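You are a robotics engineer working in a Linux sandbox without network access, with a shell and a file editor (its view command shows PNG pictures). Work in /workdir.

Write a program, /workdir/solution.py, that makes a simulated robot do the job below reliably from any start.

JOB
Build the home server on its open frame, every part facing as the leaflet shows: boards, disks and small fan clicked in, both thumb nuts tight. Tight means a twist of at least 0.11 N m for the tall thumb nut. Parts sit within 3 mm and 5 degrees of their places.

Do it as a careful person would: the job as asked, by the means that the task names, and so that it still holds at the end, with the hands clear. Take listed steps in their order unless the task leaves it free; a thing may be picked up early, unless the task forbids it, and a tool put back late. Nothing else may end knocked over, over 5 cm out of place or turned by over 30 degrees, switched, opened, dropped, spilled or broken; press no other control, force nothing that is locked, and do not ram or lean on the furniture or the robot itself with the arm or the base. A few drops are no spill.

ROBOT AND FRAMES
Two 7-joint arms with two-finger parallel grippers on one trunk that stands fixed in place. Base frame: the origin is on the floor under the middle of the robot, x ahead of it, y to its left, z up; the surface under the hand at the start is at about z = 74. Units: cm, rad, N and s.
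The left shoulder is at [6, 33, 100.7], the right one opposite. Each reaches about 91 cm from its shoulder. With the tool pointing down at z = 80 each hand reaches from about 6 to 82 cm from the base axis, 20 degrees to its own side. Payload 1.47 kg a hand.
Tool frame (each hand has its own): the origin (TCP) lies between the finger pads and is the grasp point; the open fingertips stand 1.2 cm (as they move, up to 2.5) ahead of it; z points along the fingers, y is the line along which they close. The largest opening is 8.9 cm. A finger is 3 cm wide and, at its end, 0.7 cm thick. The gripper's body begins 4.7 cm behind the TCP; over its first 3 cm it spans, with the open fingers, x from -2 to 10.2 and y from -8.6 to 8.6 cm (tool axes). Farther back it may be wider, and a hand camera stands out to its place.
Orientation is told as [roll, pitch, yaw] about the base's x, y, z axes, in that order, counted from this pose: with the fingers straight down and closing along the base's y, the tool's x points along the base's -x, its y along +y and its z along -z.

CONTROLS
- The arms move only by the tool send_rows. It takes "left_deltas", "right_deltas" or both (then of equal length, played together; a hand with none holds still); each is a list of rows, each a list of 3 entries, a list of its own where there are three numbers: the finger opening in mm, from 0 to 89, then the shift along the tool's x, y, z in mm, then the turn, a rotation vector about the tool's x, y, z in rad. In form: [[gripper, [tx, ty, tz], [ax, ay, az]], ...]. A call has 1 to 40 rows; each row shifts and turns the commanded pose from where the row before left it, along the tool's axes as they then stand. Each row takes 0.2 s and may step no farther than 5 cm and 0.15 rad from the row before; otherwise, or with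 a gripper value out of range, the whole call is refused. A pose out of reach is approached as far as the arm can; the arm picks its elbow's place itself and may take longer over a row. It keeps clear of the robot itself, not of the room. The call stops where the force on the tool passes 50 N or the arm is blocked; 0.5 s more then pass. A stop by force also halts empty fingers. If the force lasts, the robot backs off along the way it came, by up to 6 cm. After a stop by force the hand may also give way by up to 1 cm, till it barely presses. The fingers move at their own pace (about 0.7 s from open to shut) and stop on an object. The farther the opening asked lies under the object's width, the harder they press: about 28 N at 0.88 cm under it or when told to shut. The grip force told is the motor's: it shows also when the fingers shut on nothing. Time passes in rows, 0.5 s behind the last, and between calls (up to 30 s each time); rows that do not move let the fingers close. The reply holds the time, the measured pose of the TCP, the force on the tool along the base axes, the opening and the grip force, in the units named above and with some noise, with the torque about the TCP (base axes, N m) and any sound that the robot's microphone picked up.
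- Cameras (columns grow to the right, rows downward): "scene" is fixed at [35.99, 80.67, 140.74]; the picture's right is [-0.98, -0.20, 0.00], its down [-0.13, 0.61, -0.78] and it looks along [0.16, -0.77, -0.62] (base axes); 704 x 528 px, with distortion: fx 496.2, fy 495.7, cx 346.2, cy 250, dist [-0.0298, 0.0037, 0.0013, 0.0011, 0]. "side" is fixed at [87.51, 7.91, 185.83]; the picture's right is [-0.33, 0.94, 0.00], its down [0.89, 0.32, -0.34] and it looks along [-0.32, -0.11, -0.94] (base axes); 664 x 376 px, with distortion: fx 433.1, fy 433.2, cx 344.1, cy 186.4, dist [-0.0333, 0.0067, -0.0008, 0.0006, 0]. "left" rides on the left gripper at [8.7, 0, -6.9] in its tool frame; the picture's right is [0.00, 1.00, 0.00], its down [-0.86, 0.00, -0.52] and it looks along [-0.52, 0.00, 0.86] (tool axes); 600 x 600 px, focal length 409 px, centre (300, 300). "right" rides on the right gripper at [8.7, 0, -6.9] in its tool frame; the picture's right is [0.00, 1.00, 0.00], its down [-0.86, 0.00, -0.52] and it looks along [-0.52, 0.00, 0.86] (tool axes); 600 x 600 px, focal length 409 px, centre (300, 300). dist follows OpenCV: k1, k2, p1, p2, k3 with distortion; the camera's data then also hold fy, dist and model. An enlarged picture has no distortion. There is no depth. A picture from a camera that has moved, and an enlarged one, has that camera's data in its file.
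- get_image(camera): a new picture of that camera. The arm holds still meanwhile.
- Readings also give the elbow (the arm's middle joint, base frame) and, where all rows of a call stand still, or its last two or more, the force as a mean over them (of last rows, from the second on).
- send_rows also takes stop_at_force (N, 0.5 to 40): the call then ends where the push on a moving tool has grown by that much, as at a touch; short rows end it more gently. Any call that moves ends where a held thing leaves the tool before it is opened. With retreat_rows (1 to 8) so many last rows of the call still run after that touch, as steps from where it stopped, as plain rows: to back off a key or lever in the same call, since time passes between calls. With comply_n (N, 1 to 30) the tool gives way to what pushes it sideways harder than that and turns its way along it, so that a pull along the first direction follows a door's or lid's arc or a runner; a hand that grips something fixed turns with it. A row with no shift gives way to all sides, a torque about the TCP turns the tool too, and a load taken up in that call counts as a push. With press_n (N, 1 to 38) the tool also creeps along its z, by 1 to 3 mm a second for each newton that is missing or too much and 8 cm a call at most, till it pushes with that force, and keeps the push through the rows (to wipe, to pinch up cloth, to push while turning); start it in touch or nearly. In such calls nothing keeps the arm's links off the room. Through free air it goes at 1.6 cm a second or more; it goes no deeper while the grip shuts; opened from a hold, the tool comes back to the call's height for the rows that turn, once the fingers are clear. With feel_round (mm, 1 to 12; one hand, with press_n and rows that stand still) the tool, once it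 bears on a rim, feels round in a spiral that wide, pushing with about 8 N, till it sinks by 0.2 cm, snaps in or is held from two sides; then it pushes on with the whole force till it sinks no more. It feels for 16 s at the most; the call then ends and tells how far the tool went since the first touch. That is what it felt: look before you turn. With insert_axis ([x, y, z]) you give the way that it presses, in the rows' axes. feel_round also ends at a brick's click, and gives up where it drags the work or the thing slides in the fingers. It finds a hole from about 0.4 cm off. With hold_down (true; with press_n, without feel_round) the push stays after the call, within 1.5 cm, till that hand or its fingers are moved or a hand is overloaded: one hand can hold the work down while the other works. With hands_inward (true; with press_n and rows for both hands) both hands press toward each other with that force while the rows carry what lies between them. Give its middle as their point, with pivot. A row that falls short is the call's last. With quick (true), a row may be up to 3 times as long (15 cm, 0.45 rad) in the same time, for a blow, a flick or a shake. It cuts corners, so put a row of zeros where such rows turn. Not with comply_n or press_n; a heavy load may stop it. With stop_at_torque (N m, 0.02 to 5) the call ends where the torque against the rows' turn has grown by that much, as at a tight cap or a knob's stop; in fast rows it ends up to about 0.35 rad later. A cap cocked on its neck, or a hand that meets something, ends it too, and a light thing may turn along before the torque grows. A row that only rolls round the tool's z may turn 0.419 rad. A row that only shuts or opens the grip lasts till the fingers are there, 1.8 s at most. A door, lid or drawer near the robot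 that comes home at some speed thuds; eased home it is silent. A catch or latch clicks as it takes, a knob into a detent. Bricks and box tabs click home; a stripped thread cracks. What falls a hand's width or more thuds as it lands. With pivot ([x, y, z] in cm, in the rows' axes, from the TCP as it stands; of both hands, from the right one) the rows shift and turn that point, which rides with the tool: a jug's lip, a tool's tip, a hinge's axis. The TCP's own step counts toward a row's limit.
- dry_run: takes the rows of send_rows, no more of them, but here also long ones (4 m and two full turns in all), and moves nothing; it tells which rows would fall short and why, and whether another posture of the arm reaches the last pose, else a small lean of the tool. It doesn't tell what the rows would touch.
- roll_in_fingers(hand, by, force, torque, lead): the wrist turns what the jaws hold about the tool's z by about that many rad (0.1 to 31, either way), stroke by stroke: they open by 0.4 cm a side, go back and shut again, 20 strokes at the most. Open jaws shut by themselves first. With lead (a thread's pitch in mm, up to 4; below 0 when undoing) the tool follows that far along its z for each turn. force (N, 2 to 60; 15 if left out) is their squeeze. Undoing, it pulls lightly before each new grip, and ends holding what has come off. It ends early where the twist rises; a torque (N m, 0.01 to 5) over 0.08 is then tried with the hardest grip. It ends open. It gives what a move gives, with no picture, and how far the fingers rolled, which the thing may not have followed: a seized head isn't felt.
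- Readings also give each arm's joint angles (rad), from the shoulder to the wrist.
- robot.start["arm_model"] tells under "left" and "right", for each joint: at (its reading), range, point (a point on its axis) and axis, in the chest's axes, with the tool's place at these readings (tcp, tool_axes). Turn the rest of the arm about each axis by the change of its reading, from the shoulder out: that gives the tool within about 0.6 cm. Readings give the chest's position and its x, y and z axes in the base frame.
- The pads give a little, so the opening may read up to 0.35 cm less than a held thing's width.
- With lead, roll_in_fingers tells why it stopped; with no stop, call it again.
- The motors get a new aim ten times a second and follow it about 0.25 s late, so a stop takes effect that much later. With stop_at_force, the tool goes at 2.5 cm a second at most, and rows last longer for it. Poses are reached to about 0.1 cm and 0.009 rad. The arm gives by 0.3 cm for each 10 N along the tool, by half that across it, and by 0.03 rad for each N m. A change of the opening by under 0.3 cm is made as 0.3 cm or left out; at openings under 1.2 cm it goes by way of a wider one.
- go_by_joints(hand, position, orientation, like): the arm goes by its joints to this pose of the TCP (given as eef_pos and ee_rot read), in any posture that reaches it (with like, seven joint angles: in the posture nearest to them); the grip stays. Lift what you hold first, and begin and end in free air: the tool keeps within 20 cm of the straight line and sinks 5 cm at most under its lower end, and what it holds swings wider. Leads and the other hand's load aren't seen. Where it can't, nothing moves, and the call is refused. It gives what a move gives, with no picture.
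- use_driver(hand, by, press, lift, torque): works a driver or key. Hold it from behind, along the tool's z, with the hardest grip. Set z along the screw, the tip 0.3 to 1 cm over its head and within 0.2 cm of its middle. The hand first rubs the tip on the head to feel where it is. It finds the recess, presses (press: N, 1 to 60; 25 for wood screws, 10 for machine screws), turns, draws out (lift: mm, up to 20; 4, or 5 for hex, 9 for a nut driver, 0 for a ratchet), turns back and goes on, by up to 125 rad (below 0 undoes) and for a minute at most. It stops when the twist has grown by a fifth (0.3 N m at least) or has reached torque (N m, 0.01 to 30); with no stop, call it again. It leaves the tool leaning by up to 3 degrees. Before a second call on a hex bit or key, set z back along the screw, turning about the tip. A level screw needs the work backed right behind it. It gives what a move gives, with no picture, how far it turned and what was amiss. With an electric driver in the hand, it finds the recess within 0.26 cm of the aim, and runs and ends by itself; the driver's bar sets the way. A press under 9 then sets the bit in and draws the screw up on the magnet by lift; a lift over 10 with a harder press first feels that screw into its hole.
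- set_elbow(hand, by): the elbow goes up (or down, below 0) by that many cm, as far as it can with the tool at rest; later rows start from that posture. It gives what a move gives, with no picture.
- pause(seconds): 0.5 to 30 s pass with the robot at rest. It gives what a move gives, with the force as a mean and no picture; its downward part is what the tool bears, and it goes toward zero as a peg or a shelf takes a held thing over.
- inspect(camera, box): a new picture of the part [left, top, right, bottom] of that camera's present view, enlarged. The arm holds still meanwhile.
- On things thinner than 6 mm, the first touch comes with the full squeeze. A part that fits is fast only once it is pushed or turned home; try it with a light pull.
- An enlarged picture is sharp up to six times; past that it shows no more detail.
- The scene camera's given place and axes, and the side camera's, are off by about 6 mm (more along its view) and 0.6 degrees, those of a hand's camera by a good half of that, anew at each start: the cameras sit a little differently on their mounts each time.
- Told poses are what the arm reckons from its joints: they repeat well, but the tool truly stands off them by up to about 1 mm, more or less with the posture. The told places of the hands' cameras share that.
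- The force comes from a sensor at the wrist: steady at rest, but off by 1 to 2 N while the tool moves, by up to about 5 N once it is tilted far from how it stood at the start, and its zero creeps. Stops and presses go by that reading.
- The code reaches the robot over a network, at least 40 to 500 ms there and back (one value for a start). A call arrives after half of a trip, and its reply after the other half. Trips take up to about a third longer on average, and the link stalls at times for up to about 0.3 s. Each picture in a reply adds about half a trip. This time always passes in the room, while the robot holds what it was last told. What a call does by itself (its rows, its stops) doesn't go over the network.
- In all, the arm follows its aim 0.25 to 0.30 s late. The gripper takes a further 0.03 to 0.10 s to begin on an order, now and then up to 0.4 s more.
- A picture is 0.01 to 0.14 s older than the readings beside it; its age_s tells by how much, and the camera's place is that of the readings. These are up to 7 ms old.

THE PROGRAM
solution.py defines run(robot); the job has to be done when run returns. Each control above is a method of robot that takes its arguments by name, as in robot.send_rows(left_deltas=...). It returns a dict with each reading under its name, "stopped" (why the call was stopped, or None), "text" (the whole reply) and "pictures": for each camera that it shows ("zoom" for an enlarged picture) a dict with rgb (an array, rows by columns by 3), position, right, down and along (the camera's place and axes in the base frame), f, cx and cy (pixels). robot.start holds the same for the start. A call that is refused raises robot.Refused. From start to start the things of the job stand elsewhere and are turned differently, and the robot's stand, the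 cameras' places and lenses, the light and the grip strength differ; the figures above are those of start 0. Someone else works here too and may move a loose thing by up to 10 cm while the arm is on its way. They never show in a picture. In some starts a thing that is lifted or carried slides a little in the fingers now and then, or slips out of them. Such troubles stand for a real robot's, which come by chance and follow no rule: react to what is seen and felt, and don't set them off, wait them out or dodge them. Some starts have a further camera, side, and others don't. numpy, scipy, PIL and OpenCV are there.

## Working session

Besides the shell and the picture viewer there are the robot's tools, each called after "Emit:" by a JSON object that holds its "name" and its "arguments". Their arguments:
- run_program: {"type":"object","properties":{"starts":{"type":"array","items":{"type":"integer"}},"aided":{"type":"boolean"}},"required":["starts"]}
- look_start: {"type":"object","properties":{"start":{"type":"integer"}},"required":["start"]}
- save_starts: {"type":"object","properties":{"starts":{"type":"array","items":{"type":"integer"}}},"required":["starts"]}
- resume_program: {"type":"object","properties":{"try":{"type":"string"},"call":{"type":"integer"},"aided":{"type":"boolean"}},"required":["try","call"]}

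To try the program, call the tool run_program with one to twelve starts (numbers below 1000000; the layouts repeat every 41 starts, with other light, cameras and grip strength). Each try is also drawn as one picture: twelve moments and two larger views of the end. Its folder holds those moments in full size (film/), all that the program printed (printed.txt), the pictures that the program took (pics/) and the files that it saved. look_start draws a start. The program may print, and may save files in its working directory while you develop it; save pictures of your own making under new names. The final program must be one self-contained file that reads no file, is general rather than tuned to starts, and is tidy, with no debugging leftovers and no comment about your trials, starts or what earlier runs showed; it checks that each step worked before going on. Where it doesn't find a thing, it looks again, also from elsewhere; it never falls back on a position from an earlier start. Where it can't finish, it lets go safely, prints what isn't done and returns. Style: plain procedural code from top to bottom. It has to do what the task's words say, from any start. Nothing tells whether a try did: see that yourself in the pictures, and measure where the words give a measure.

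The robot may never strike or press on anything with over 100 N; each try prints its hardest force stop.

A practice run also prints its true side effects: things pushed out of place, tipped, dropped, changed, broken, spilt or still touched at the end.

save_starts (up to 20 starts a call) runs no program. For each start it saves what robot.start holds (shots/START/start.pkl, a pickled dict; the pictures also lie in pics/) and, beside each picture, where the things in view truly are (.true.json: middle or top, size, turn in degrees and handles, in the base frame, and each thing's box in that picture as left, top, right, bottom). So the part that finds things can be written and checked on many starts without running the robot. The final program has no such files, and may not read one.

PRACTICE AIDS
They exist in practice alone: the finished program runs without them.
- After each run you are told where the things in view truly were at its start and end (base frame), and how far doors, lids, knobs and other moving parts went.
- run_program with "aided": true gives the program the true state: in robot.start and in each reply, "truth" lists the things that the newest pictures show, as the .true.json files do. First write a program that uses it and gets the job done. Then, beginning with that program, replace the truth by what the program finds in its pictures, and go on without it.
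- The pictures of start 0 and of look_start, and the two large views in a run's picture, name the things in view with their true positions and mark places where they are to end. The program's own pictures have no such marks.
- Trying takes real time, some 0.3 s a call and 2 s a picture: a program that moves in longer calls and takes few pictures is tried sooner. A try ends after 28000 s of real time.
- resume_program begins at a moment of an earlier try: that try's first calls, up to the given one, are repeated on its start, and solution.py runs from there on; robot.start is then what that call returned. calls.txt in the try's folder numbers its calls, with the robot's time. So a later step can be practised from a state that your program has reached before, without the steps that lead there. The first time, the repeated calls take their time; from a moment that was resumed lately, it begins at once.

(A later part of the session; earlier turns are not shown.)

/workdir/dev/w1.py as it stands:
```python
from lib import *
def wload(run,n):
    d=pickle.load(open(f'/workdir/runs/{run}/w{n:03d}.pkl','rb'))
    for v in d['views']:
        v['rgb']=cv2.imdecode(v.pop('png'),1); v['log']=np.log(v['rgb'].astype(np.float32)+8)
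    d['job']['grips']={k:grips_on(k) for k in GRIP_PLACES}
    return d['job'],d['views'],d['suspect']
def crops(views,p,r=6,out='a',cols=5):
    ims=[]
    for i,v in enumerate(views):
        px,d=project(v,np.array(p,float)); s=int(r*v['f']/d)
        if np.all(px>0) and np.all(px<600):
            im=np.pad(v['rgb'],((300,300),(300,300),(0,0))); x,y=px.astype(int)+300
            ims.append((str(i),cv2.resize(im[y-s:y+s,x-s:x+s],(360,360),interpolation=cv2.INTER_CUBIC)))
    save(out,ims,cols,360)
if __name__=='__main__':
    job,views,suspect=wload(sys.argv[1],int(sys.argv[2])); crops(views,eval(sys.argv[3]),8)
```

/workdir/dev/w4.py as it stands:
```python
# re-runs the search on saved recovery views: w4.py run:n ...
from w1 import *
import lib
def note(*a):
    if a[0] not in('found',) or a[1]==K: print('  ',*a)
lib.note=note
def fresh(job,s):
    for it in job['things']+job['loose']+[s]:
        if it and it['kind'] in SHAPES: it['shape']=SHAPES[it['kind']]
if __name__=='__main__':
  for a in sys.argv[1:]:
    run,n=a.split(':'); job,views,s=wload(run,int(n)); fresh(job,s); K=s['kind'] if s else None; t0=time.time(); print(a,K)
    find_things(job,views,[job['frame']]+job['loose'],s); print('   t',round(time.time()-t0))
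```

```bash
cd /workdir
cat > dev/s1.py <<'EOF'
import sys,glob,re
for d in sorted(glob.glob('/workdir/runs/%s_start*'%sys.argv[1]),key=lambda s:int(s.split('start')[1])):
    out=[];cur=[]
    for l in open(d+'/log.txt'):
        p=l.split()
        if len(p)<3: continue
        if p[2]=='CHECKPOINT':
            if cur: out.append(' '.join(cur))
            cur=[]; ck=p[0]
        elif p[2]=='DROP': cur.append('c%s %s %s'%(ck,p[3],' '.join(p[4:]).split('[')[0].strip()))
        elif p[2]=='TROUBLE' and not('slipped' in l and len(cur)==1 and cur[0][0]=='c' and not cur[0].endswith('.')):
            cur.append('<%s %s>'%(p[0],re.sub(r'.*? (the|there) ','',' '+' '.join(p[3:]),count=1)[:44]))
        elif p[2]=='TROUBLE': cur[0]+='.'
        elif p[2] in('FAILED','STOPPED'): cur.append(p[2])
    if cur: out.append(' '.join(cur))
    print(d.split('_')[1]+':',' ; '.join(o for o in out if not o.endswith('.')), '| ok:',','.join(o.split(' ',2)[2][:5] for o in out if o.endswith('.')))
EOF
python3 dev/s1.py 018
```

```text
start0: c84 seat processor. <144 fingers did not shut properly on the process> <185 processor is not where it was> <224 fingers touched something on their way to th> FAILED | ok: disk.,disk.,power
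start1: <263 fingers touched something on their way to th> | ok: memor,nut.,small,disk.,large,large
start2:  | ok: memor,nut.,disk.,disk.,large,large
start6: <375 nut is not where it was> c372 swing nut <425 nut slipped out of the fingers> ; <516 fingers did not shut properly on the small f> ; <848 large fan slipped out of the fingers> <893 large fan slipped out of the fingers> <945 large fan slipped out of the fingers> | ok: proce,coole,card.,disk.,large
start9: <103 processor slipped out of the fingers> ; <364 nut slipped out of the fingers> c356 swing nut <436 nut slipped out of the fingers> <475 nut is not to be seen> <508 nut is not to be seen> FAILED ; <508 nut is not to be seen> c508 lift nut <574 nut slipped out of the fingers> <621 nut slipped out of the fingers> ; c821 swing disk. <938 disk slipped out of the fingers> | ok: memor,memor,large
start11: c51 lift board. <109 board slipped out of the fingers> ; c244 swing memory. <293 is no way to take hold of the memory> <328 is no way to take hold of the memory> <358 is no way to take hold of the memory> FAILED ; <370 cooler slipped out of the fingers> ; c450 seat nut. <523 is no way to take hold of the nut> <559 is no way to take hold of the nut> <590 is no way to take hold of the nut> FAILED | ok: disk.,power,large
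start14: <443 nut slipped out of the fingers> | ok: proce,memor,coole,disk.,large,large
start15: <240 cooler slipped out of the fingers> ; <333 nut slipped out of the fingers> ; <404 nut slipped out of the fingers> ; <877 large fan slipped out of the fingers> c868 swing large fan <924 large fan slipped out of the fingers> | ok: proce,card.,disk.,power,large
start17:  | ok: proce,memor,small,card.,disk.,large
start19: <279 fingers did not shut properly on the cooler> c268 swing cooler <328 cooler slipped out of the fingers> ; c404 swing nut. <476 nut is not to be seen> <517 fingers did not shut properly on the nut> <556 nut is not to be seen> FAILED ; <556 nut is not to be seen> <591 is no way to take hold of the nut> <628 is no way to take hold of the nut> <661 is no way to take hold of the nut> FAILED | ok: memor,memor,disk.,disk.
start21: c80 swing processor. <131 is no way to take hold of the processor> <167 is no way to take hold of the processor> <200 is no way to take hold of the processor> FAILED ; c665 swing large fan. <717 large fan is not where it was> <755 large fan is not where it was> <791 large fan is not where it was> FAILED | ok: memor,memor,disk.
start22: c253 seat cooler. <321 cooler is not where it was> ; c543 lift card. <673 card cannot be brought to its place> <785 card cannot be brought to its place> <891 card cannot be brought to its place> FAILED | ok: memor,nut.,disk.,large
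```

```bash
cd /workdir && ls && ls src dev && wc -l src/* && python3 dev/s1.py 018 | head -120
```

```text
dev
pics
runs
shots
solution.py
src
start0
view
dev:
aid.py
base.py
build.py
c1.py
e1.py
e2.py
e3.py
ed.py
f1.py
fake.py
lib.py
load.py
mm.py
mont.py
p1.py
p2.py
p3.py
p4.py
p5.py
r1.py
refine.py
s1.py
spy.py
t1.py
t10.py
t11.py
t2.py
t20.py
t3.py
t4.py
t5.py
t6.py
t7.py
t8.py
t9.py
tab.py
tri.py
w1.py
w2.py
w3.py
w4.py
x1.py
x2.py
x3.py

src:
10_geometry.py
20_models.py
30_fit.py
35_search.py
40_kinematics.py
45_clearance.py
50_motion.py
55_looking.py
60_grips.py
65_planning.py
70_seats.py
80_survey.py
85_handling.py
87_fitting.py
90_run.py
   71 src/10_geometry.py
  213 src/20_models.py
  155 src/30_fit.py
  170 src/35_search.py
   67 src/40_kinematics.py
   33 src/45_clearance.py
  192 src/50_motion.py
   71 src/55_looking.py
  135 src/60_grips.py
  163 src/65_planning.py
   40 src/70_seats.py
  185 src/80_survey.py
  161 src/85_handling.py
  177 src/87_fitting.py
   97 src/90_run.py
 1930 total
start0: c84 seat processor. <144 fingers did not shut properly on the process> <185 processor is not where it was> <224 fingers touched something on their way to th> FAILED | ok: disk.,disk.,power
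start1: <263 fingers touched something on their way to th> | ok: memor,nut.,small,disk.,large,large
start2:  | ok: memor,nut.,disk.,disk.,large,large
start6: <375 nut is not where it was> c372 swing nut <425 nut slipped out of the fingers> ; <516 fingers did not shut properly on the small f> ; <848 large fan slipped out of the fingers> <893 large fan slipped out of the fingers> <945 large fan slipped out of the fingers> | ok: proce,coole,card.,disk.,large
start9: <103 processor slipped out of the fingers> ; <364 nut slipped out of the fingers> c356 swing nut <436 nut slipped out of the fingers> <475 nut is not to be seen> <508 nut is not to be seen> FAILED ; <508 nut is not to be seen> c508 lift nut <574 nut slipped out of the fingers> <621 nut slipped out of the fingers> ; c821 swing disk. <938 disk slipped out of the fingers> | ok: memor,memor,large
start11: c51 lift board. <109 board slipped out of the fingers> ; c244 swing memory. <293 is no way to take hold of the memory> <328 is no way to take hold of the memory> <358 is no way to take hold of the memory> FAILED ; <370 cooler slipped out of the fingers> ; c450 seat nut. <523 is no way to take hold of the nut> <559 is no way to take hold of the nut> <590 is no way to take hold of the nut> FAILED | ok: disk.,power,large
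start14: <443 nut slipped out of the fingers> | ok: proce,memor,coole,disk.,large,large
start15: <240 cooler slipped out of the fingers> ; <333 nut slipped out of the fingers> ; <404 nut slipped out of the fingers> ; <877 large fan slipped out of the fingers> c868 swing large fan <924 large fan slipped out of the fingers> | ok: proce,card.,disk.,power,large
start17:  | ok: proce,memor,small,card.,disk.,large
start19: <279 fingers did not shut properly on the cooler> c268 swing cooler <328 cooler slipped out of the fingers> ; c404 swing nut. <476 nut is not to be seen> <517 fingers did not shut properly on the nut> <556 nut is not to be seen> FAILED ; <556 nut is not to be seen> <591 is no way to take hold of the nut> <628 is no way to take hold of the nut> <661 is no way to take hold of the nut> FAILED | ok: memor,memor,disk.,disk.
start21: c80 swing processor. <131 is no way to take hold of the processor> <167 is no way to take hold of the processor> <200 is no way to take hold of the processor> FAILED ; c665 swing large fan. <717 large fan is not where it was> <755 large fan is not where it was> <791 large fan is not where it was> FAILED | ok: memor,memor,disk.
start22: c253 seat cooler. <321 cooler is not where it was> ; c543 lift card. <673 card cannot be brought to its place> <785 card cannot be brought to its place> <891 card cannot be brought to its place> FAILED | ok: memor,nut.,disk.,large
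```

```bash
cd /workdir && cat src/10_geometry.py src/20_models.py
```

```text
import itertools

import cv2
import numpy as np
from scipy.spatial.transform import Rotation

# ---------------------------------------------------------------- geometry
# Lengths are in cm. A pose is a 4 x 4 matrix.

TABLE = 74.0
UP = np.array([0.0, 0.0, 1.0])


def unit(v):
    return v / np.maximum(np.linalg.norm(v, axis=-1, keepdims=True), 1e-9)


def pose(position=(0, 0, 0), axes=None):
    T = np.eye(4)
    T[:3, 3] = position
    if axes is not None:
        T[:3, :3] = axes
    return T


def shift(x, y, z):
    return pose((x, y, z))


def turn(x, y, z):
    """The pose that only turns, by this rotation vector."""
    return pose(axes=cv2.Rodrigues(np.array([x, y, z], float))[0])


def inverse(T):
    return np.linalg.inv(T)


def apply(T, points):
    return np.asarray(points, float) @ T[:3, :3].T + T[:3, 3]


def rotation_vector(T):
    return Rotation.from_matrix(T[:3, :3]).as_rotvec()


def difference(A, B):
    """Distance and angle between two poses."""
    cosine = (np.sum(A[:3, :3] * B[:3, :3]) - 1) / 2
    return np.linalg.norm(A[:3, 3] - B[:3, 3]), np.arccos(np.clip(cosine, -1, 1))


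def blend(A, B, share):
    step = turn(*share * rotation_vector(inverse(A) @ B))
    return pose(A[:3, 3] + share * (B[:3, 3] - A[:3, 3]), (A @ step)[:3, :3])


def raised(T, height):
    return shift(0, 0, height) @ T


def backed(T, distance):
    """Tool poses drawn back upward, square to the line along which the fingers close."""
    closing, T = T[..., :3, 1], T.copy()
    T[..., :3, 3] += distance * unit(UP - closing[..., 2:] * closing)
    return T


def wrapped(angle):
    return (angle + np.pi) % (2 * np.pi) - np.pi


# ---------------------------------------------------------------- the shapes of the things
# Each thing is a set of boxes and upright cylinders. Its axes are those that it has in the
# finished server: x to the right and y to the back in the leaflet's view from above.

# A material's look is told against the table's: red over green, yellow over blue and brightness
# (see opponent), each with its spread.
LOOKS = {
    'table': ((0, 0, -0.04), (0.05, 0.07, 0.22)), 'white': ((0.15, 0.2, 0.2), (0.06, 0.07, 0.1)),
    'black': ((0.14, 0.19, -0.55), (0.09, 0.1, 0.24)), 'green': ((-0.16, 0.2, -0.35), (0.14, 0.1, 0.28)),
    'teal': ((-0.38, -0.16, -0.22), (0.16, 0.12, 0.25)), 'red': ((0.85, 0.6, -0.4), (0.3, 0.2, 0.35)),
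    'blue': ((-0.08, -0.38, -0.35), (0.12, 0.2, 0.3)), 'copper': ((0.56, 0.88, -0.38), (0.2, 0.33, 0.35)),
    'yellow': ((0.31, 1.35, -0.04), (0.1, 0.45, 0.22)), 'brass': ((0.29, 0.9, -0.1), (0.12, 0.4, 0.28)),
    'cream': ((0.17, 0.29, 0.17), (0.06, 0.08, 0.15)), 'grey': ((0.13, 0.18, -0.02), (0.06, 0.07, 0.13)),
    'pink': ((0.47, 0.3, 0.1), (0.1, 0.1, 0.2)), 'paper': ((0.17, 0.27, 0.1), (0.07, 0.1, 0.2)),
    'metal': ((0.14, 0.2, 0.08), (0.07, 0.09, 0.27)), 'unknown': ((0, 0, 0), (9, 9, 9)),
}
TABLE_LOOK = np.array([-0.15, -0.18, 2.44])
MATERIALS = list(LOOKS)
METAL, UNKNOWN = MATERIALS.index('metal'), MATERIALS.index('unknown')
COLOURS, COLOUR_SPREADS = np.array(list(LOOKS.values()), np.float32).transpose(1, 0, 2)


def box(material, x, y, z, bevel=0.0):
    """Each of x, y is a (from, to) range or a half width."""
    x, y = [(-a, a) if np.isscalar(a) else sorted(a) for a in (x, y)]
    return [(MATERIALS.index(material), (x[0], y[0], z[0]), (x[1], y[1], z[1]), False, bevel)]


def cylinder(material, x, y, radius, z):
    return [(MATERIALS.index(material), (x - radius, y - radius, z[0]), (x + radius, y + radius, z[1]), True, 0.0)]


def mark(material, x, y, z):
    """A patch of colour on a face, whose outline is not exact."""
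    return box(material, x, y, (z - 0.02, z + 0.01), None)


def guides(x, y, half_x, half_y, z, cheek, wall=0.3):
    """Two U-shaped guides that take the ends of a part; the halves are their outer measures."""
    solids = []
    for end in (-1, 1):
        for side in (-1, 1):
            if half_x > half_y:
                solids += box('black', (x + end * half_x, x + end * (half_x - cheek)),
                              (y + side * half_y, y + side * (half_y - wall)), z)
            else:
                solids += box('black', (x + side * half_x, x + side * (half_x - wall)),
                              (y + end * half_y, y + end * (half_y - cheek)), z)
        if half_x > half_y:
            solids += box('black', (x + end * half_x, x + end * (half_x - wall)), (y - half_y, y + half_y), z)
        else:
            solids += box('black', (x - half_x, x + half_x), (y + end * half_y, y + end * (half_y - wall)), z)
    return solids


def edge_samples(solids, spacing):
    """Points along all edges: place, direction, both face normals, rounding radius and solid."""
    rows = []
    for index, (material, low, high, is_round, bevel) in enumerate(solids):
        if material == UNKNOWN or bevel is None:
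            continue
        low, high = np.array(low, float), np.array(high, float)
        middle, half = (low + high) / 2, (high - low) / 2

        def along(axis):
            reach = half[axis] - bevel - 0.1
            count = int(min(2 * reach / spacing + 1, 24)) if reach > 0 else 0
            return [np.eye(3)[axis] * reach * ((2 * k + 1) / count - 1) for k in range(count)]

        if is_round:
            count = int(np.clip(6.3 * half[0] / spacing, 12, 28))
            for angle in np.arange(count) * 2 * np.pi / count:
                out = np.array([np.cos(angle), np.sin(angle), 0])
                for end in (-UP, UP):
                    rows.append(np.r_[middle + half * (out + end), np.cross(UP, out), out, end, 0, index])
            for step in along(2):
                for way in (-UP, UP):
                    rows.append(np.r_[middle + step, way, np.zeros(6), half[0], index])
            continue
        for axis in range(3):
            for first in np.eye(3)[(axis + 1) % 3] * [[-1], [1]]:
                for second in np.eye(3)[(axis + 2) % 3] * [[-1], [1]]:
                    corner = middle + (half - bevel) * (first + second)
                    rows += [np.r_[corner + step, np.eye(3)[axis], first, second, bevel, index]
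                             for step in along(axis)]
    return np.array(rows)


def shape(solids, spacing=None):
    material, low, high, is_round, _ = [np.array(column) for column in zip(*solids)]
    return dict(material=material, low=low.astype(float), high=high.astype(float), round=is_round,
                middle=(low.min(0) + high.max(0)) / 2, half=(high.max(0) - low.min(0)) / 2,
                edges=edge_samples(solids, spacing) if spacing else None)


BOARD_HOLES = [(-7.8, -7.8), (7.8, -7.8), (-5.0, 7.8), (2.8, 7.8)]
PLATE = 0.8
BOARD_AT = (-5.0, -2.2, 1.6)
STUDS = [(-0.8, -2.1), (-0.8, 6.5)]


def frame_solids():
    solids = box('white', 16.5, 11.25, (0.3, PLATE), 0.1) + box('unknown', 15, 10, (0, 0.3))
    for x, y in BOARD_HOLES:
        solids += cylinder('brass', x + BOARD_AT[0], y + BOARD_AT[1], 0.4, (PLATE, BOARD_AT[2]))
    for x in (-10.0, 0.0):
        solids += guides(x, 9.3, 4.35, 1.6, (PLATE, 3.4), 1.1)
    for x in (6.0, 8.8):
        solids += guides(x, -2.5, 0.7, 5.35, (PLATE, 3.0), 1.1)
    return solids + guides(13.8, -2.5, 2.4, 7.9, (PLATE, 2.4), 1.5, 0.35)


def board_solids():
    solids = box('green', 8.5, 8.5, (0, 0.16)) + box('metal', (-8.5, -6.1), (-4.45, 6.75), (0.16, 3.35), 0.08)
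    solids += box('cream', (-3.1, 1.5), (-0.1, 4.5), (0.16, 0.46))
    for x in (-3.13, 1.53):
        for y in (-0.13, 4.53):
            inward_x, inward_y = np.sign(-0.8 - x), np.sign(2.2 - y)
            solids += box('cream', (x, x + 0.9 * inward_x), (y, y + 0.3 * inward_y), (0.46, 0.86))
            solids += box('cream', (x, x + 0.3 * inward_x), (y, y + 0.9 * inward_y), (0.46, 0.86))
    for x in (4.7, 7.1):
        solids += box('black', (x - 0.4, x + 0.4), (-5.6, 8.0), (0.16, 0.86))
    solids += box('cream', (-4.8, 1.8), (-7.0, -6.2), (0.16, 0.86))
    solids += box('black', (-5.0, 2.5), (-5.0, -3.6), (0.16, 0.56)) + box('black', (4.5, 6.6), (-8.0, -6.6), (0.16, 0.46))
    for x, y in STUDS:
        solids += cylinder('black', x, y, 0.6, (0.16, 1.7)) + cylinder('metal', x, y, 0.2, (1.7, 3.1))
    return solids + box('unknown', (-5.7, -5.1), (-2.3, 6.0), (0.16, 0.95))


SHAPES = {
    'frame': shape(frame_solids(), 0.35),
    'board': shape(board_solids(), 0.3),
    'processor': shape(box('green', 2.0, 2.0, (0, 0.2)) + box('metal', 1.93, 1.93, (0.2, 0.7), 0.08)
                       + mark('yellow', (-1.8, -1.0), (-1.8, -1.0), 0.7), 0.15),
    'memory': shape(box('red', 0.35, 6.65, (0.6, 3.4), 0.08) + box('brass', 0.08, 6.5, (0, 0.6)), 0.15),
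    'cooler': shape(box('copper', 2.75, 2.55, (0.8, 3.2)) + box('metal', 0.8, 5.1, (0.6, 0.78))
                    + box('unknown', 1.8, 1.8, (0, 0.6)) + box('black', (2.55, 2.8), 1.5, (3.2, 3.55))
                    + box('black', (-2.8, -2.55), 1.5, (3.2, 3.55)), 0.15),
    'nut': shape(cylinder('metal', 0, 0, 0.74, (0, 0.2)) + cylinder('metal', 0, 0, 0.45, (0.2, 2.8))
                 + cylinder('metal', 0, 0, 0.82, (2.8, 4.2)), 0.1),
    'small fan': shape(box('black', 2.5, 2.5, (0, 1.4)) + mark('copper', 1.6, 1.6, 1.4)
                       + mark('black', 0.75, 0.75, 1.401), 0.15),
    'card': shape(box('teal', 4.5, 0.08, (0.6, 5.6)) + box('brass', 3.0, 0.1, (0, 0.6))
                  + box('black', (-1.8, 2.4), 0.62, (2.2, 5.4)) + box('metal', (-4.5, -2.8), 0.75, (2.4, 4.0))
                  + box('metal', (-4.6, -4.5), 0.9, (1.0, 6.6)), 0.15),
    'disk': shape(box('blue', 0.35, 5.0, (0, 7.0), 0.1) + box('white', 0.351, 4.0, (2.8, 6.1), None), 0.2),
    'power supply': shape(box('grey', 2.0, 7.5, (0, 8.15), 0.1) + box('yellow', 1.4, (-6.85, -4.05), (8.15, 8.16)), 0.2),
    'large fan': shape(box('black', 4.0, 1.25, (0, 8.0)) + box('unknown', 2.9, 1.251, (1.1, 6.9)), 0.2),
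    'leaflet': shape(box('paper', 21.0, (0, 0.3), (0.5, 30.3)), 1.0),
    'leaflet foot': shape(box('paper', 21.0, (0, 0.3), (0.5, 9.0)), 1.0),
    'holder': shape(box('black', 10.0, 7.5, (0, 0.6), 0.12) + box('black', 0.45, 2.8, (0.6, 2.0))
                    + sum((guides(x, 0, 0.7, 7.0, (0.6, 2.4), 1.45) for x in (-8.4, -4.2)), [])
                    + sum((guides(x, 0, 0.7, 5.35, (0.6, 2.4), 1.45) for x in (4.2, 8.4)), []), 0.4),
}
SYMMETRY = {'memory': 2, 'cooler': 2, 'small fan': 4, 'disk': 2, 'large fan': 2, 'nut': 12}


def fingertip(opening):
    """How far the fingertips stand ahead of the TCP: they swing on a parallelogram."""
    return np.sqrt(5.5 ** 2 - (opening / 2 - 0.9) ** 2) - 3.0


def hand_shape(opening, swell=0.0):
    tip, inner = fingertip(opening), opening / 2
    solids = (box('unknown', 2.7, 5.1, (-8.0, -4.7)) + box('unknown', (-5.7, 3.8), 5.4, (-17.0, -8.0))
              + box('unknown', (7.3, 11.0), 1.6, (-9.8, -6.3)) + box('unknown', (3.8, 7.3), 0.8, (-12.5, -7.8)))
    for side in (-1, 1):
        for width, start, thick, z in [(1.6, 0, 0.7, (tip - 1.0, tip)), (1.6, 0, 1.3, (tip - 4.0, tip - 1.0)),
                                       (1.6, 0.2, 3.2, (tip - 5.4, tip - 4.0)),
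                                       (1.2, 0.2, min(5.3, 8.6 - inner), (-8.0, tip - 5.4))]:
            solids += box('unknown', width + swell, (side * (inner + start - swell), side * (inner + thick + swell)),
                          (z[0], z[1] + swell))
    return shape(solids)


def thing(kind, T=np.eye(4), own_shape=None):
    return dict(kind=kind, shape=own_shape or SHAPES[kind], T=T, mounted=[], uneven=kind in ('board', 'card'))


def group_of(item):
    return [item] + item['mounted']


def put_at(item, T):
    """Notes a new pose for a thing and for all that is mounted on it."""
    change = T @ inverse(item['T'])
    for each in item['mounted']:
        each['T'] = change @ each['T']
    item['T'] = T


def copy_at(item, T):
    twin = dict(item, mounted=[dict(each) for each in item['mounted']])
    put_at(twin, T)
    return twin


def among(item, things):
    return any(item is each for each in things)


def without(things, *some):
    return [each for each in things if not among(each, some)]


def corners_of(item):
    return apply(item['T'], corners(item['shape']))


def middle_of(item):
    return apply(item['T'], item['shape']['middle'])
```

```bash
cd /workdir && cat src/30_fit.py src/35_search.py
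```

```text
# ---------------------------------------------------------------- fitting a shape to a picture's edges

def project(view, points):
    """Pixel columns and rows, and depth, of points in the base frame."""
    local = apply(inverse(view['T']), points)
    depth = np.maximum(local[..., 2], 0.5)
    return local[..., :2] / depth[..., None] * view['f'] + view['centre'], depth


def slab_hits(origin, rays, low, high):
    """Where rays enter and leave boxes, for each axis."""
    safe = np.where(np.abs(rays) < 1e-9, 1e-9, rays)[:, None]
    a, b = (low - origin) / safe, (high - origin) / safe
    return np.minimum(a, b), np.maximum(a, b)


def cast(origin, rays, things):
    """Distance, material and owner (index, -1 for the table) of what each ray meets first."""
    distance = np.where(rays[:, 2] < -1e-3, (TABLE - origin[2]) / np.minimum(rays[:, 2], -1e-3), 1e3)
    material = np.where(distance < 200, 0, UNKNOWN)
    owner = np.full(len(rays), -1)
    for index, item in enumerate(things):
        form, start = item['shape'], apply(inverse(item['T']), origin)
        local = rays @ item['T'][:3, :3]
        enter, leave = slab_hits(start, local, form['middle'] - form['half'], form['middle'] + form['half'])
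        near = np.flatnonzero(enter.max(2)[:, 0] < leave.min(2)[:, 0])
        if not len(near):
            continue
        local = local[near]
        enter, leave = slab_hits(start, local, form['low'], form['high'])
        enter, leave = enter.max(2), leave.min(2)
        for k in np.flatnonzero(form['round']):
            offset = start[:2] - (form['low'][k, :2] + form['high'][k, :2]) / 2
            radius = (form['high'][k, 0] - form['low'][k, 0]) / 2
            square = np.maximum(np.sum(local[:, :2] ** 2, 1), 1e-9)
            closest = -(local[:, :2] @ offset) / square
            chord = closest ** 2 - (offset @ offset - radius ** 2) / square
            chord = np.where(chord > 0, np.sqrt(np.abs(chord)), -1.0)
            enter[:, k] = np.maximum(enter[:, k], closest - chord)
            leave[:, k] = np.minimum(leave[:, k], closest + chord)
        enter = np.where((enter < leave) & (enter > 1.5), enter, np.inf)
        first = enter.argmin(1)
        reach = enter[np.arange(len(near)), first]
        nearer = reach < distance[near]
        near = near[nearer]
        distance[near], material[near], owner[near] = reach[nearer], form['material'][first[nearer]], index
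    return distance, material, owner


def outline(view, item, others):
    """The points of a thing where the picture should show a change of colour."""
    T, samples, eye = item['T'], item['shape']['edges'], view['T'][:3, 3]
    rays = unit(samples[:, :3] - apply(inverse(T), eye))
    first, second = np.sum(rays * samples[:, 6:9], 1), np.sum(rays * samples[:, 9:12], 1)
    keep = (first * second <= 0) & (np.abs(np.sum(rays * samples[:, 3:6], 1)) < 0.97)
    samples, rays = samples[keep], rays[keep]
    out = unit(np.cross(samples[:, 3:6], rays))
    out *= np.where(np.sum(out * (samples[:, 6:9] + samples[:, 9:12]), 1) < 0, -1, 1)[:, None]
    points, out = apply(T, samples[:, :3] + samples[:, 12:13] * out), out @ T[:3, :3].T
    pixels, depth = project(view, points)
    keep = np.all((pixels > 6) & (pixels < np.array(view['log'].shape[1::-1]) - 6), 1) & (depth > 2)
    samples, points, out, pixels, depth = samples[keep], points[keep], out[keep], pixels[keep], depth[keep]
    beside = out * (np.maximum(1.5 * depth / view['f'], 0.05) + 0.45 * samples[:, 12] * samples[:, 6:9].any(1))[:, None]
    things = [item] + without(others, item) + view['hands']
    inner = cast(eye, unit(points - beside - eye), things)
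    outer = cast(eye, unit(points + beside - eye), things)
    distance, own = np.linalg.norm(points - eye, axis=1), item['shape']['material'][samples[:, 13].astype(int)]
    keep = ((inner[2] == 0) & (inner[1] == own) & (inner[0] > distance - 1.0) & (outer[1] != own)
            & (outer[0] > distance - 0.5) & (outer[1] != UNKNOWN))
    ray = unit(points - eye)
    across = (project(view, points + 0.01 * out)[0] - pixels) / 0.01
    tangent = unit(project(view, points + 0.01 * np.cross(out, ray))[0] - pixels)
    normal = tangent[:, ::-1] * [1, -1]
    scale = np.sum(across * normal, 1)
    found = dict(points=points, out=out, pixels=pixels, normal=normal * np.sign(scale)[:, None], scale=np.abs(scale),
                 inside=own, outside=outer[1], samples=samples)
    return {key: value[keep] for key, value in found.items()}


def opponent(log_colour):
    """Two colour differences, and brightness at a low weight, as shading changes it most."""
    red, green, blue = np.moveaxis(log_colour, -1, 0)
    return np.stack([(red - green) * 0.71, (red + green - 2 * blue) * 0.41, (red + green + blue) * 0.17], -1)


def find_edges(view, line, reach):
    """Offsets (cm, outward) and strengths of the fitting colour changes near each outline point."""
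    step = np.maximum(reach * line['scale'] / 12, 0.7)
    blur = float(np.round(0.6 * np.median(step), 1))
    image = cv2.GaussianBlur(view['log'], (0, 0), blur) if blur > 0.5 else view['log']
    offsets = np.arange(-14, 15) * step[:, None]
    profile = 0
    for aside in (-2, -1, 0, 1, 2):
        base = line['pixels'] - 0.5 + aside * np.minimum(step, 1.5)[:, None] * line['normal'][:, ::-1] * [1, -1]
        where = (base[:, None] + offsets[..., None] * line['normal'][:, None]).astype(np.float32)
        profile = profile + cv2.remap(image, where, None, cv2.INTER_LINEAR, borderMode=cv2.BORDER_REPLICATE) / 5
    change = opponent(profile[:, :-2] - profile[:, 2:])
    expected = unit(COLOURS[line['inside']] - COLOURS[line['outside']])
    size = np.linalg.norm(change, axis=2)
    agreement = np.sum(change * expected[:, None], 2) / np.maximum(size, 1e-6)
    shiny = (line['inside'] >= METAL) | (line['outside'] >= METAL)
    gate = np.where(shiny[:, None], 0.8, np.clip((agreement - 0.1) / 0.6, 0, 1))
    level = np.linalg.norm(np.exp(profile[:, :-2] / 2) - np.exp(profile[:, 2:] / 2), axis=2)
    before, peak, after = level[:, :-2], level[:, 1:-1], level[:, 2:]
    between = np.clip((before - after) / np.minimum(2 * (before - 2 * peak + after), -1e-6), -0.5, 0.5)
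    strength = (size * gate)[:, 1:-1] * (peak >= before) * (peak > after)
    strength = strength ** 2 / (strength ** 2 + (0.03 + 0.4 * strength.max(1, keepdims=True)) ** 2)
    return (offsets[:, 2:-2] + between * step[:, None]) / line['scale'][:, None], strength ** 2


def pose_change(step, about):
    """The small motion (shift, rotation vector) in the axes of the pose 'about', as a base-frame pose."""
    return about @ pose(step[:3], turn(*step[3:])[:3, :3]) @ inverse(about)


def motion_rows(line, about):
    """How each outline point moves outward under a small motion in the axes of 'about'."""
    lever = np.cross(line['points'] - about[:3, 3], line['out'])
    return np.hstack([line['out'] @ about[:3, :3], lever @ about[:3, :3]])


def solve_edges(rows, offsets, strengths, grain, reach, spread, so_far):
    """The motion that brings most outline points onto edges, held back by what is known already."""
    step, prior = np.zeros(rows.shape[1]), 1 / np.square(spread)
    for width in reach * np.array([0.6, 0.45, 0.35, 0.25, 0.2, 0.15]):
        width = np.hypot(width, grain)
        weights = strengths * np.exp(-0.5 * ((offsets - (rows @ step)[:, None]) / width[:, None]) ** 2)
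        weights /= (weights.sum(1, keepdims=True) + 0.05) * 6 * width[:, None] ** 2
        information = (rows.T * weights.sum(1)) @ rows + np.diag(prior)
        step = np.linalg.solve(information, rows.T @ (weights * offsets).sum(1) - prior * so_far)
    return step


def fit(item, views, others, spread, about=None, reaches=(0.8, 0.4, 0.2, 0.12, 0.1)):
    """Moves a thing, with all that is mounted on it, onto its edges in the pictures. 'spread' is the doubt
    about its pose along and about the axes of 'about'. Returns the share of its outline that was found."""
    about = pose(middle_of(item)) if about is None else about
    so_far, group = np.zeros(6), group_of(item)
    others = without(others, *group) + group
    for reach in reaches:
        lines = [(view, outline(view, each, others)) for view in views for each in group]
        lines = [(view, line) for view, line in lines if len(line['points']) >= 4]
        item['seen'] = sum(len(line['points']) for _, line in lines)
        if item['seen'] < 12:
            return 0.0
        offsets, strengths = [np.vstack(part) for part in zip(*[find_edges(view, line, reach) for view, line in lines])]
        rows = np.vstack([motion_rows(line, about) for _, line in lines])
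        grain = np.concatenate([0.6 / line['scale'] + 0.008 for _, line in lines])
        step = solve_edges(rows, offsets, strengths, grain, reach, spread, so_far)
        so_far += step
        put_at(item, pose_change(step, about) @ item['T'])
    close = np.abs(offsets - (rows @ step)[:, None]) < 2 * grain[:, None] + 0.02
    return float(np.mean((strengths * close).max(1) > 0.12))



# ---------------------------------------------------------------- searching pictures for a thing

CELL = 0.3
SHRINK = 2


def rays_through(view, pixels):
    return unit(np.c_[(pixels - view['centre']) / view['f'], np.ones(len(pixels))]) @ view['T'][:3, :3].T


def study(view, things):
    """Adds to a wide view how much each pixel looks like each material, and what known things explain."""
    size = len(view['log']) // SHRINK
    colour = opponent(cv2.resize(view['log'], (size, size), interpolation=cv2.INTER_AREA))
    table = TABLE_LOOK
    for width in ([0.12, 0.16, 0.4], [0.06, 0.08, 0.3]):
        similar = colour[np.all(np.abs(colour - table) < width, 2)]
        table = np.median(similar, 0) if len(similar) > 300 else table
    away = (colour[:, :, None] - table.astype(np.float32) - COLOURS) / COLOUR_SPREADS
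    view['likeness'] = np.exp(-0.25 * np.sum(away ** 2, 3) ** 1.3).transpose(2, 0, 1).copy()
    view['likeness'][MATERIALS.index('paper')] = 1 - view['likeness'][0]
    view['depth'], view['explained'] = np.full((size, size), 300, np.float32), np.zeros((size, size), np.float32)
    for item in view['hands'] + things:
        explain(view, item)


def pixels_of(view, item):
    """Rows, columns, depths and materials of the pixels that would show a thing."""
    pixels = project(view, apply(item['T'], corners(item['shape'])))[0] / SHRINK
    (left, top), (right, bottom) = np.clip([pixels.min(0), pixels.max(0) + 1], 0, len(view['depth'])).astype(int)
    rows, columns = np.mgrid[top:bottom, left:right].reshape(2, -1)
    depth, material, owner = cast(view['T'][:3, 3], rays_through(view, (np.c_[columns, rows] + 0.5) * SHRINK),
                                  group_of(item))
    shown = (owner >= 0) & (depth < view['depth'][rows, columns] + 0.3)
    return rows[shown], columns[shown], depth[shown], material[shown]


def explain(view, item):
    rows, columns, depth, material = pixels_of(view, item)
    view['depth'][rows, columns] = depth
    for index in set(material) - {UNKNOWN}:
        mask = np.zeros_like(view['depth'])
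        mask[rows[material == index], columns[material == index]] = 1
        fitting = cv2.dilate(mask, np.ones((5, 5))) * np.minimum(2 * view['likeness'][index], 1)
        view['explained'] = np.maximum(view['explained'], cv2.dilate(fitting, np.ones((3, 3))))


def evidence(views, area, height, material):
    """A map of how much the views speak for this material (None: for nothing new) at this height."""
    points = np.float32(np.dstack(np.meshgrid(*area, [height], indexing='ij')))
    total, count, free = 0, 0.4, 0
    for view in views:
        local = cv2.transform(points, inverse(view['T'])[:3])
        where = (local[..., :2] * (view['f'] / np.maximum(local[..., 2:], 1)) + np.float32(view['centre'])) / SHRINK - 0.5
        depth, explained, likeness = [cv2.remap(layer, where, None, cv2.INTER_LINEAR) for layer in
                                      (view['depth'], view['explained'], view['likeness'][material or 0])]
        seen = depth > np.sqrt(np.einsum('ijk,ijk->ij', local, local)) - 1.0
        total, count = total + seen * (1 - 0.9 * explained) * likeness, count + seen * (1 - 0.6 * explained)
        free = np.maximum(free, np.where(seen, np.maximum(likeness, explained), 0.3))
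    return np.float32(free if material is None else total / count)


def stencil(item):
    """A thing seen from straight above, as weighted masks for each height and material and for its rim."""
    reach = int(np.linalg.norm(apply(item['T'], corners(item['shape']))[:, :2], axis=1).max() / CELL) + 5
    cells = np.mgrid[-reach:reach + 1, -reach:reach + 1].reshape(2, -1).T * CELL
    eye = np.array([0, 0, 5000.0])
    depth, material, owner = [part.reshape(2 * reach + 1, -1) for part in
                              cast(eye, unit(np.c_[cells, np.full(len(cells), TABLE)] - eye), group_of(item))]
    inside = owner >= 0
    tops = np.where(inside, eye[2] - depth, 0).astype(np.float32)
    spacing = 1.5
    rim = (cv2.dilate(inside.astype(np.uint8), np.ones((7, 7))) > cv2.dilate(inside.astype(np.uint8), np.ones((3, 3))))
    groups = [(int(index), inside & (material == index), tops) for index in set(material[inside]) - {UNKNOWN}]
    shares = np.array([mask.sum() ** 0.3 for _, mask, _ in groups])
    groups.append((None, rim, cv2.dilate(tops, np.ones((7, 7)))))
    layers = []
    for (index, mask, heights), share in zip(groups, [*0.65 * shares / shares.sum(), 0.35]):
        levels = np.round((heights - tops.max()) / spacing)
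        for level in set(levels[mask]):
            part = mask & (levels == level)
            layers.append((heights[part].mean(), index, np.float32(part * share / mask.sum())))
    return layers


def guesses(views, area, item, rest, count, yaws=None):
    """The likeliest poses of a thing that rests like this, found by turning and sliding its stencil."""
    layers = stencil(copy_at(item, rest))
    maps = [evidence(views, area, height, material) for height, material, _ in layers]
    size = len(layers[0][2])
    if yaws is None:
        yaws = np.arange(0, 360 // SYMMETRY.get(item['kind'], 1) if rest[2, 2] > 0.99 else 360, 6 if size > 60 else 10)
    scores = []
    for yaw in yaws:
        spin = cv2.getRotationMatrix2D((size // 2, size // 2), float(yaw), 1)
        scores.append(sum(cv2.filter2D(each, -1, cv2.warpAffine(mask, spin, (size, size)), borderType=cv2.BORDER_CONSTANT)
                          for each, (_, _, mask) in zip(maps, layers)))
    scores, found = np.array(scores), []
    for _ in range(count):
        index, row, column = np.unravel_index(scores.argmax(), scores.shape)
        found.append((scores.max(), shift(area[0][row], area[1][column], 0) @ turn(0, 0, np.radians(yaws[index])) @ rest))
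        alike = np.abs(wrapped(np.radians(yaws - yaws[index]))) < 0.6
        scores[alike, max(row - 6, 0):row + 7, max(column - 6, 0):column + 7] = 0
    return found


def tumbled(views, area, item, things):
    """Poses at any slant, as low as the known things allow, where the views show something strange among them."""
    strange = [dict(view, likeness=1 - view['likeness'][[0, MATERIALS.index('pink')]].max(0, keepdims=True)) for view in views]
    odds = np.max([cv2.GaussianBlur(evidence(strange, area, TABLE + height, 0), (0, 0), 3) for height in range(1, 10)], 0)
    near, found = np.zeros(odds.shape, np.uint8), []
    for each in things:
        cells = (corners_of(each)[:, 1::-1] - [area[1][0], area[0][0]]) / CELL
        cv2.fillConvexPoly(near, cv2.convexHull(np.int32(cells)), int(each['kind'] != 'leaflet'))
    odds = (odds - 0.6 * cv2.GaussianBlur(odds, (0, 0), 12)) * cv2.dilate(near, np.ones((13, 13)))
    for _ in range(5):
        row, column = np.unravel_index(odds.argmax(), odds.shape)
        odds[max(row - 8, 0):row + 9, max(column - 8, 0):column + 9] = 0
        note('   strange', area[0][row].round(1), area[1][column].round(1)) #D
        for R in Rotation.random(20).as_matrix():
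            lowest = shift(area[0][row], area[1][column], 0) @ resting(item['kind'], pose(axes=R))
            poses = [raised(lowest, height) for height in np.arange(0, 10, 0.5)]
            found.append(poses[np.argmax(clearance(item['shape'], poses, things) > -0.5)])
    return found


def agreement(item, views):
    """How well the colours that a thing would show at its pose agree with the views (0 to 1)."""
    sums, counts = np.zeros(len(MATERIALS)), np.zeros(len(MATERIALS))
    for view in views:
        rows, columns, _, material = pixels_of(view, item)
        likeness = view['likeness'][material, rows, columns] * (1 - 0.7 * view['explained'][rows, columns])
        sums += np.bincount(material, likeness, len(MATERIALS))
        counts += np.bincount(material, minlength=len(MATERIALS))
    sums, counts = sums[:UNKNOWN], counts[:UNKNOWN]
    return float(np.sum(sums / (counts + 3) * counts ** 0.3) / max(np.sum(counts ** 0.3), 1))


def resting(kind, R=None, level=TABLE):
    """The pose of a thing that is turned by R and rests on this level, with its middle over the origin."""
    T = np.eye(4) if R is None else R
    points = apply(T, corners(SHAPES[kind]))
    return shift(*-apply(T, SHAPES[kind]['middle'])[:2], level - points[:, 2].min()) @ T


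def is_possible(item, things):
    """Whether a thing at its pose is clear of the table and of the others, within what a fit may be off."""
    same = [each for each in things if each['kind'] == item['kind']]
    return (corners_of(item)[:, 2].min() > TABLE - 0.7 and clearance(item['shape'], item['T'], same)[0] > -0.25
            and (item['kind'] in ('frame', 'holder') or clearance(item['shape'], item['T'], things)[0] > -0.8))


def best_match(item, poses, views, things, spread):
    """The score (0 to 1) and the pose of the best fit of a thing, beginning from each of these rough poses."""
    found = [(0.0, item['T'])]
    for T in poses:
        twin = copy_at(item, T)
        share = fit(twin, views, things, spread, reaches=(1.6, 1.0, 0.6, 0.4) if spread[2] > 0.3 else (0.8, 0.5, 0.35))
        if is_possible(twin, things):
            found.append((np.sqrt(share * agreement(twin, views)), twin['T']))
    return max(found, key=lambda each: each[0])


def look_alikes(item, T):
    """The poses in which a thing fills about the same box as at T."""
    half, middle = item['shape']['half'], item['shape']['middle']
    return [T @ shift(*middle) @ pose(axes=R) @ shift(*-middle) for R in Rotation.create_group('O').as_matrix()
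            if np.abs(np.abs(R) @ half - half).max() < 0.3]
```

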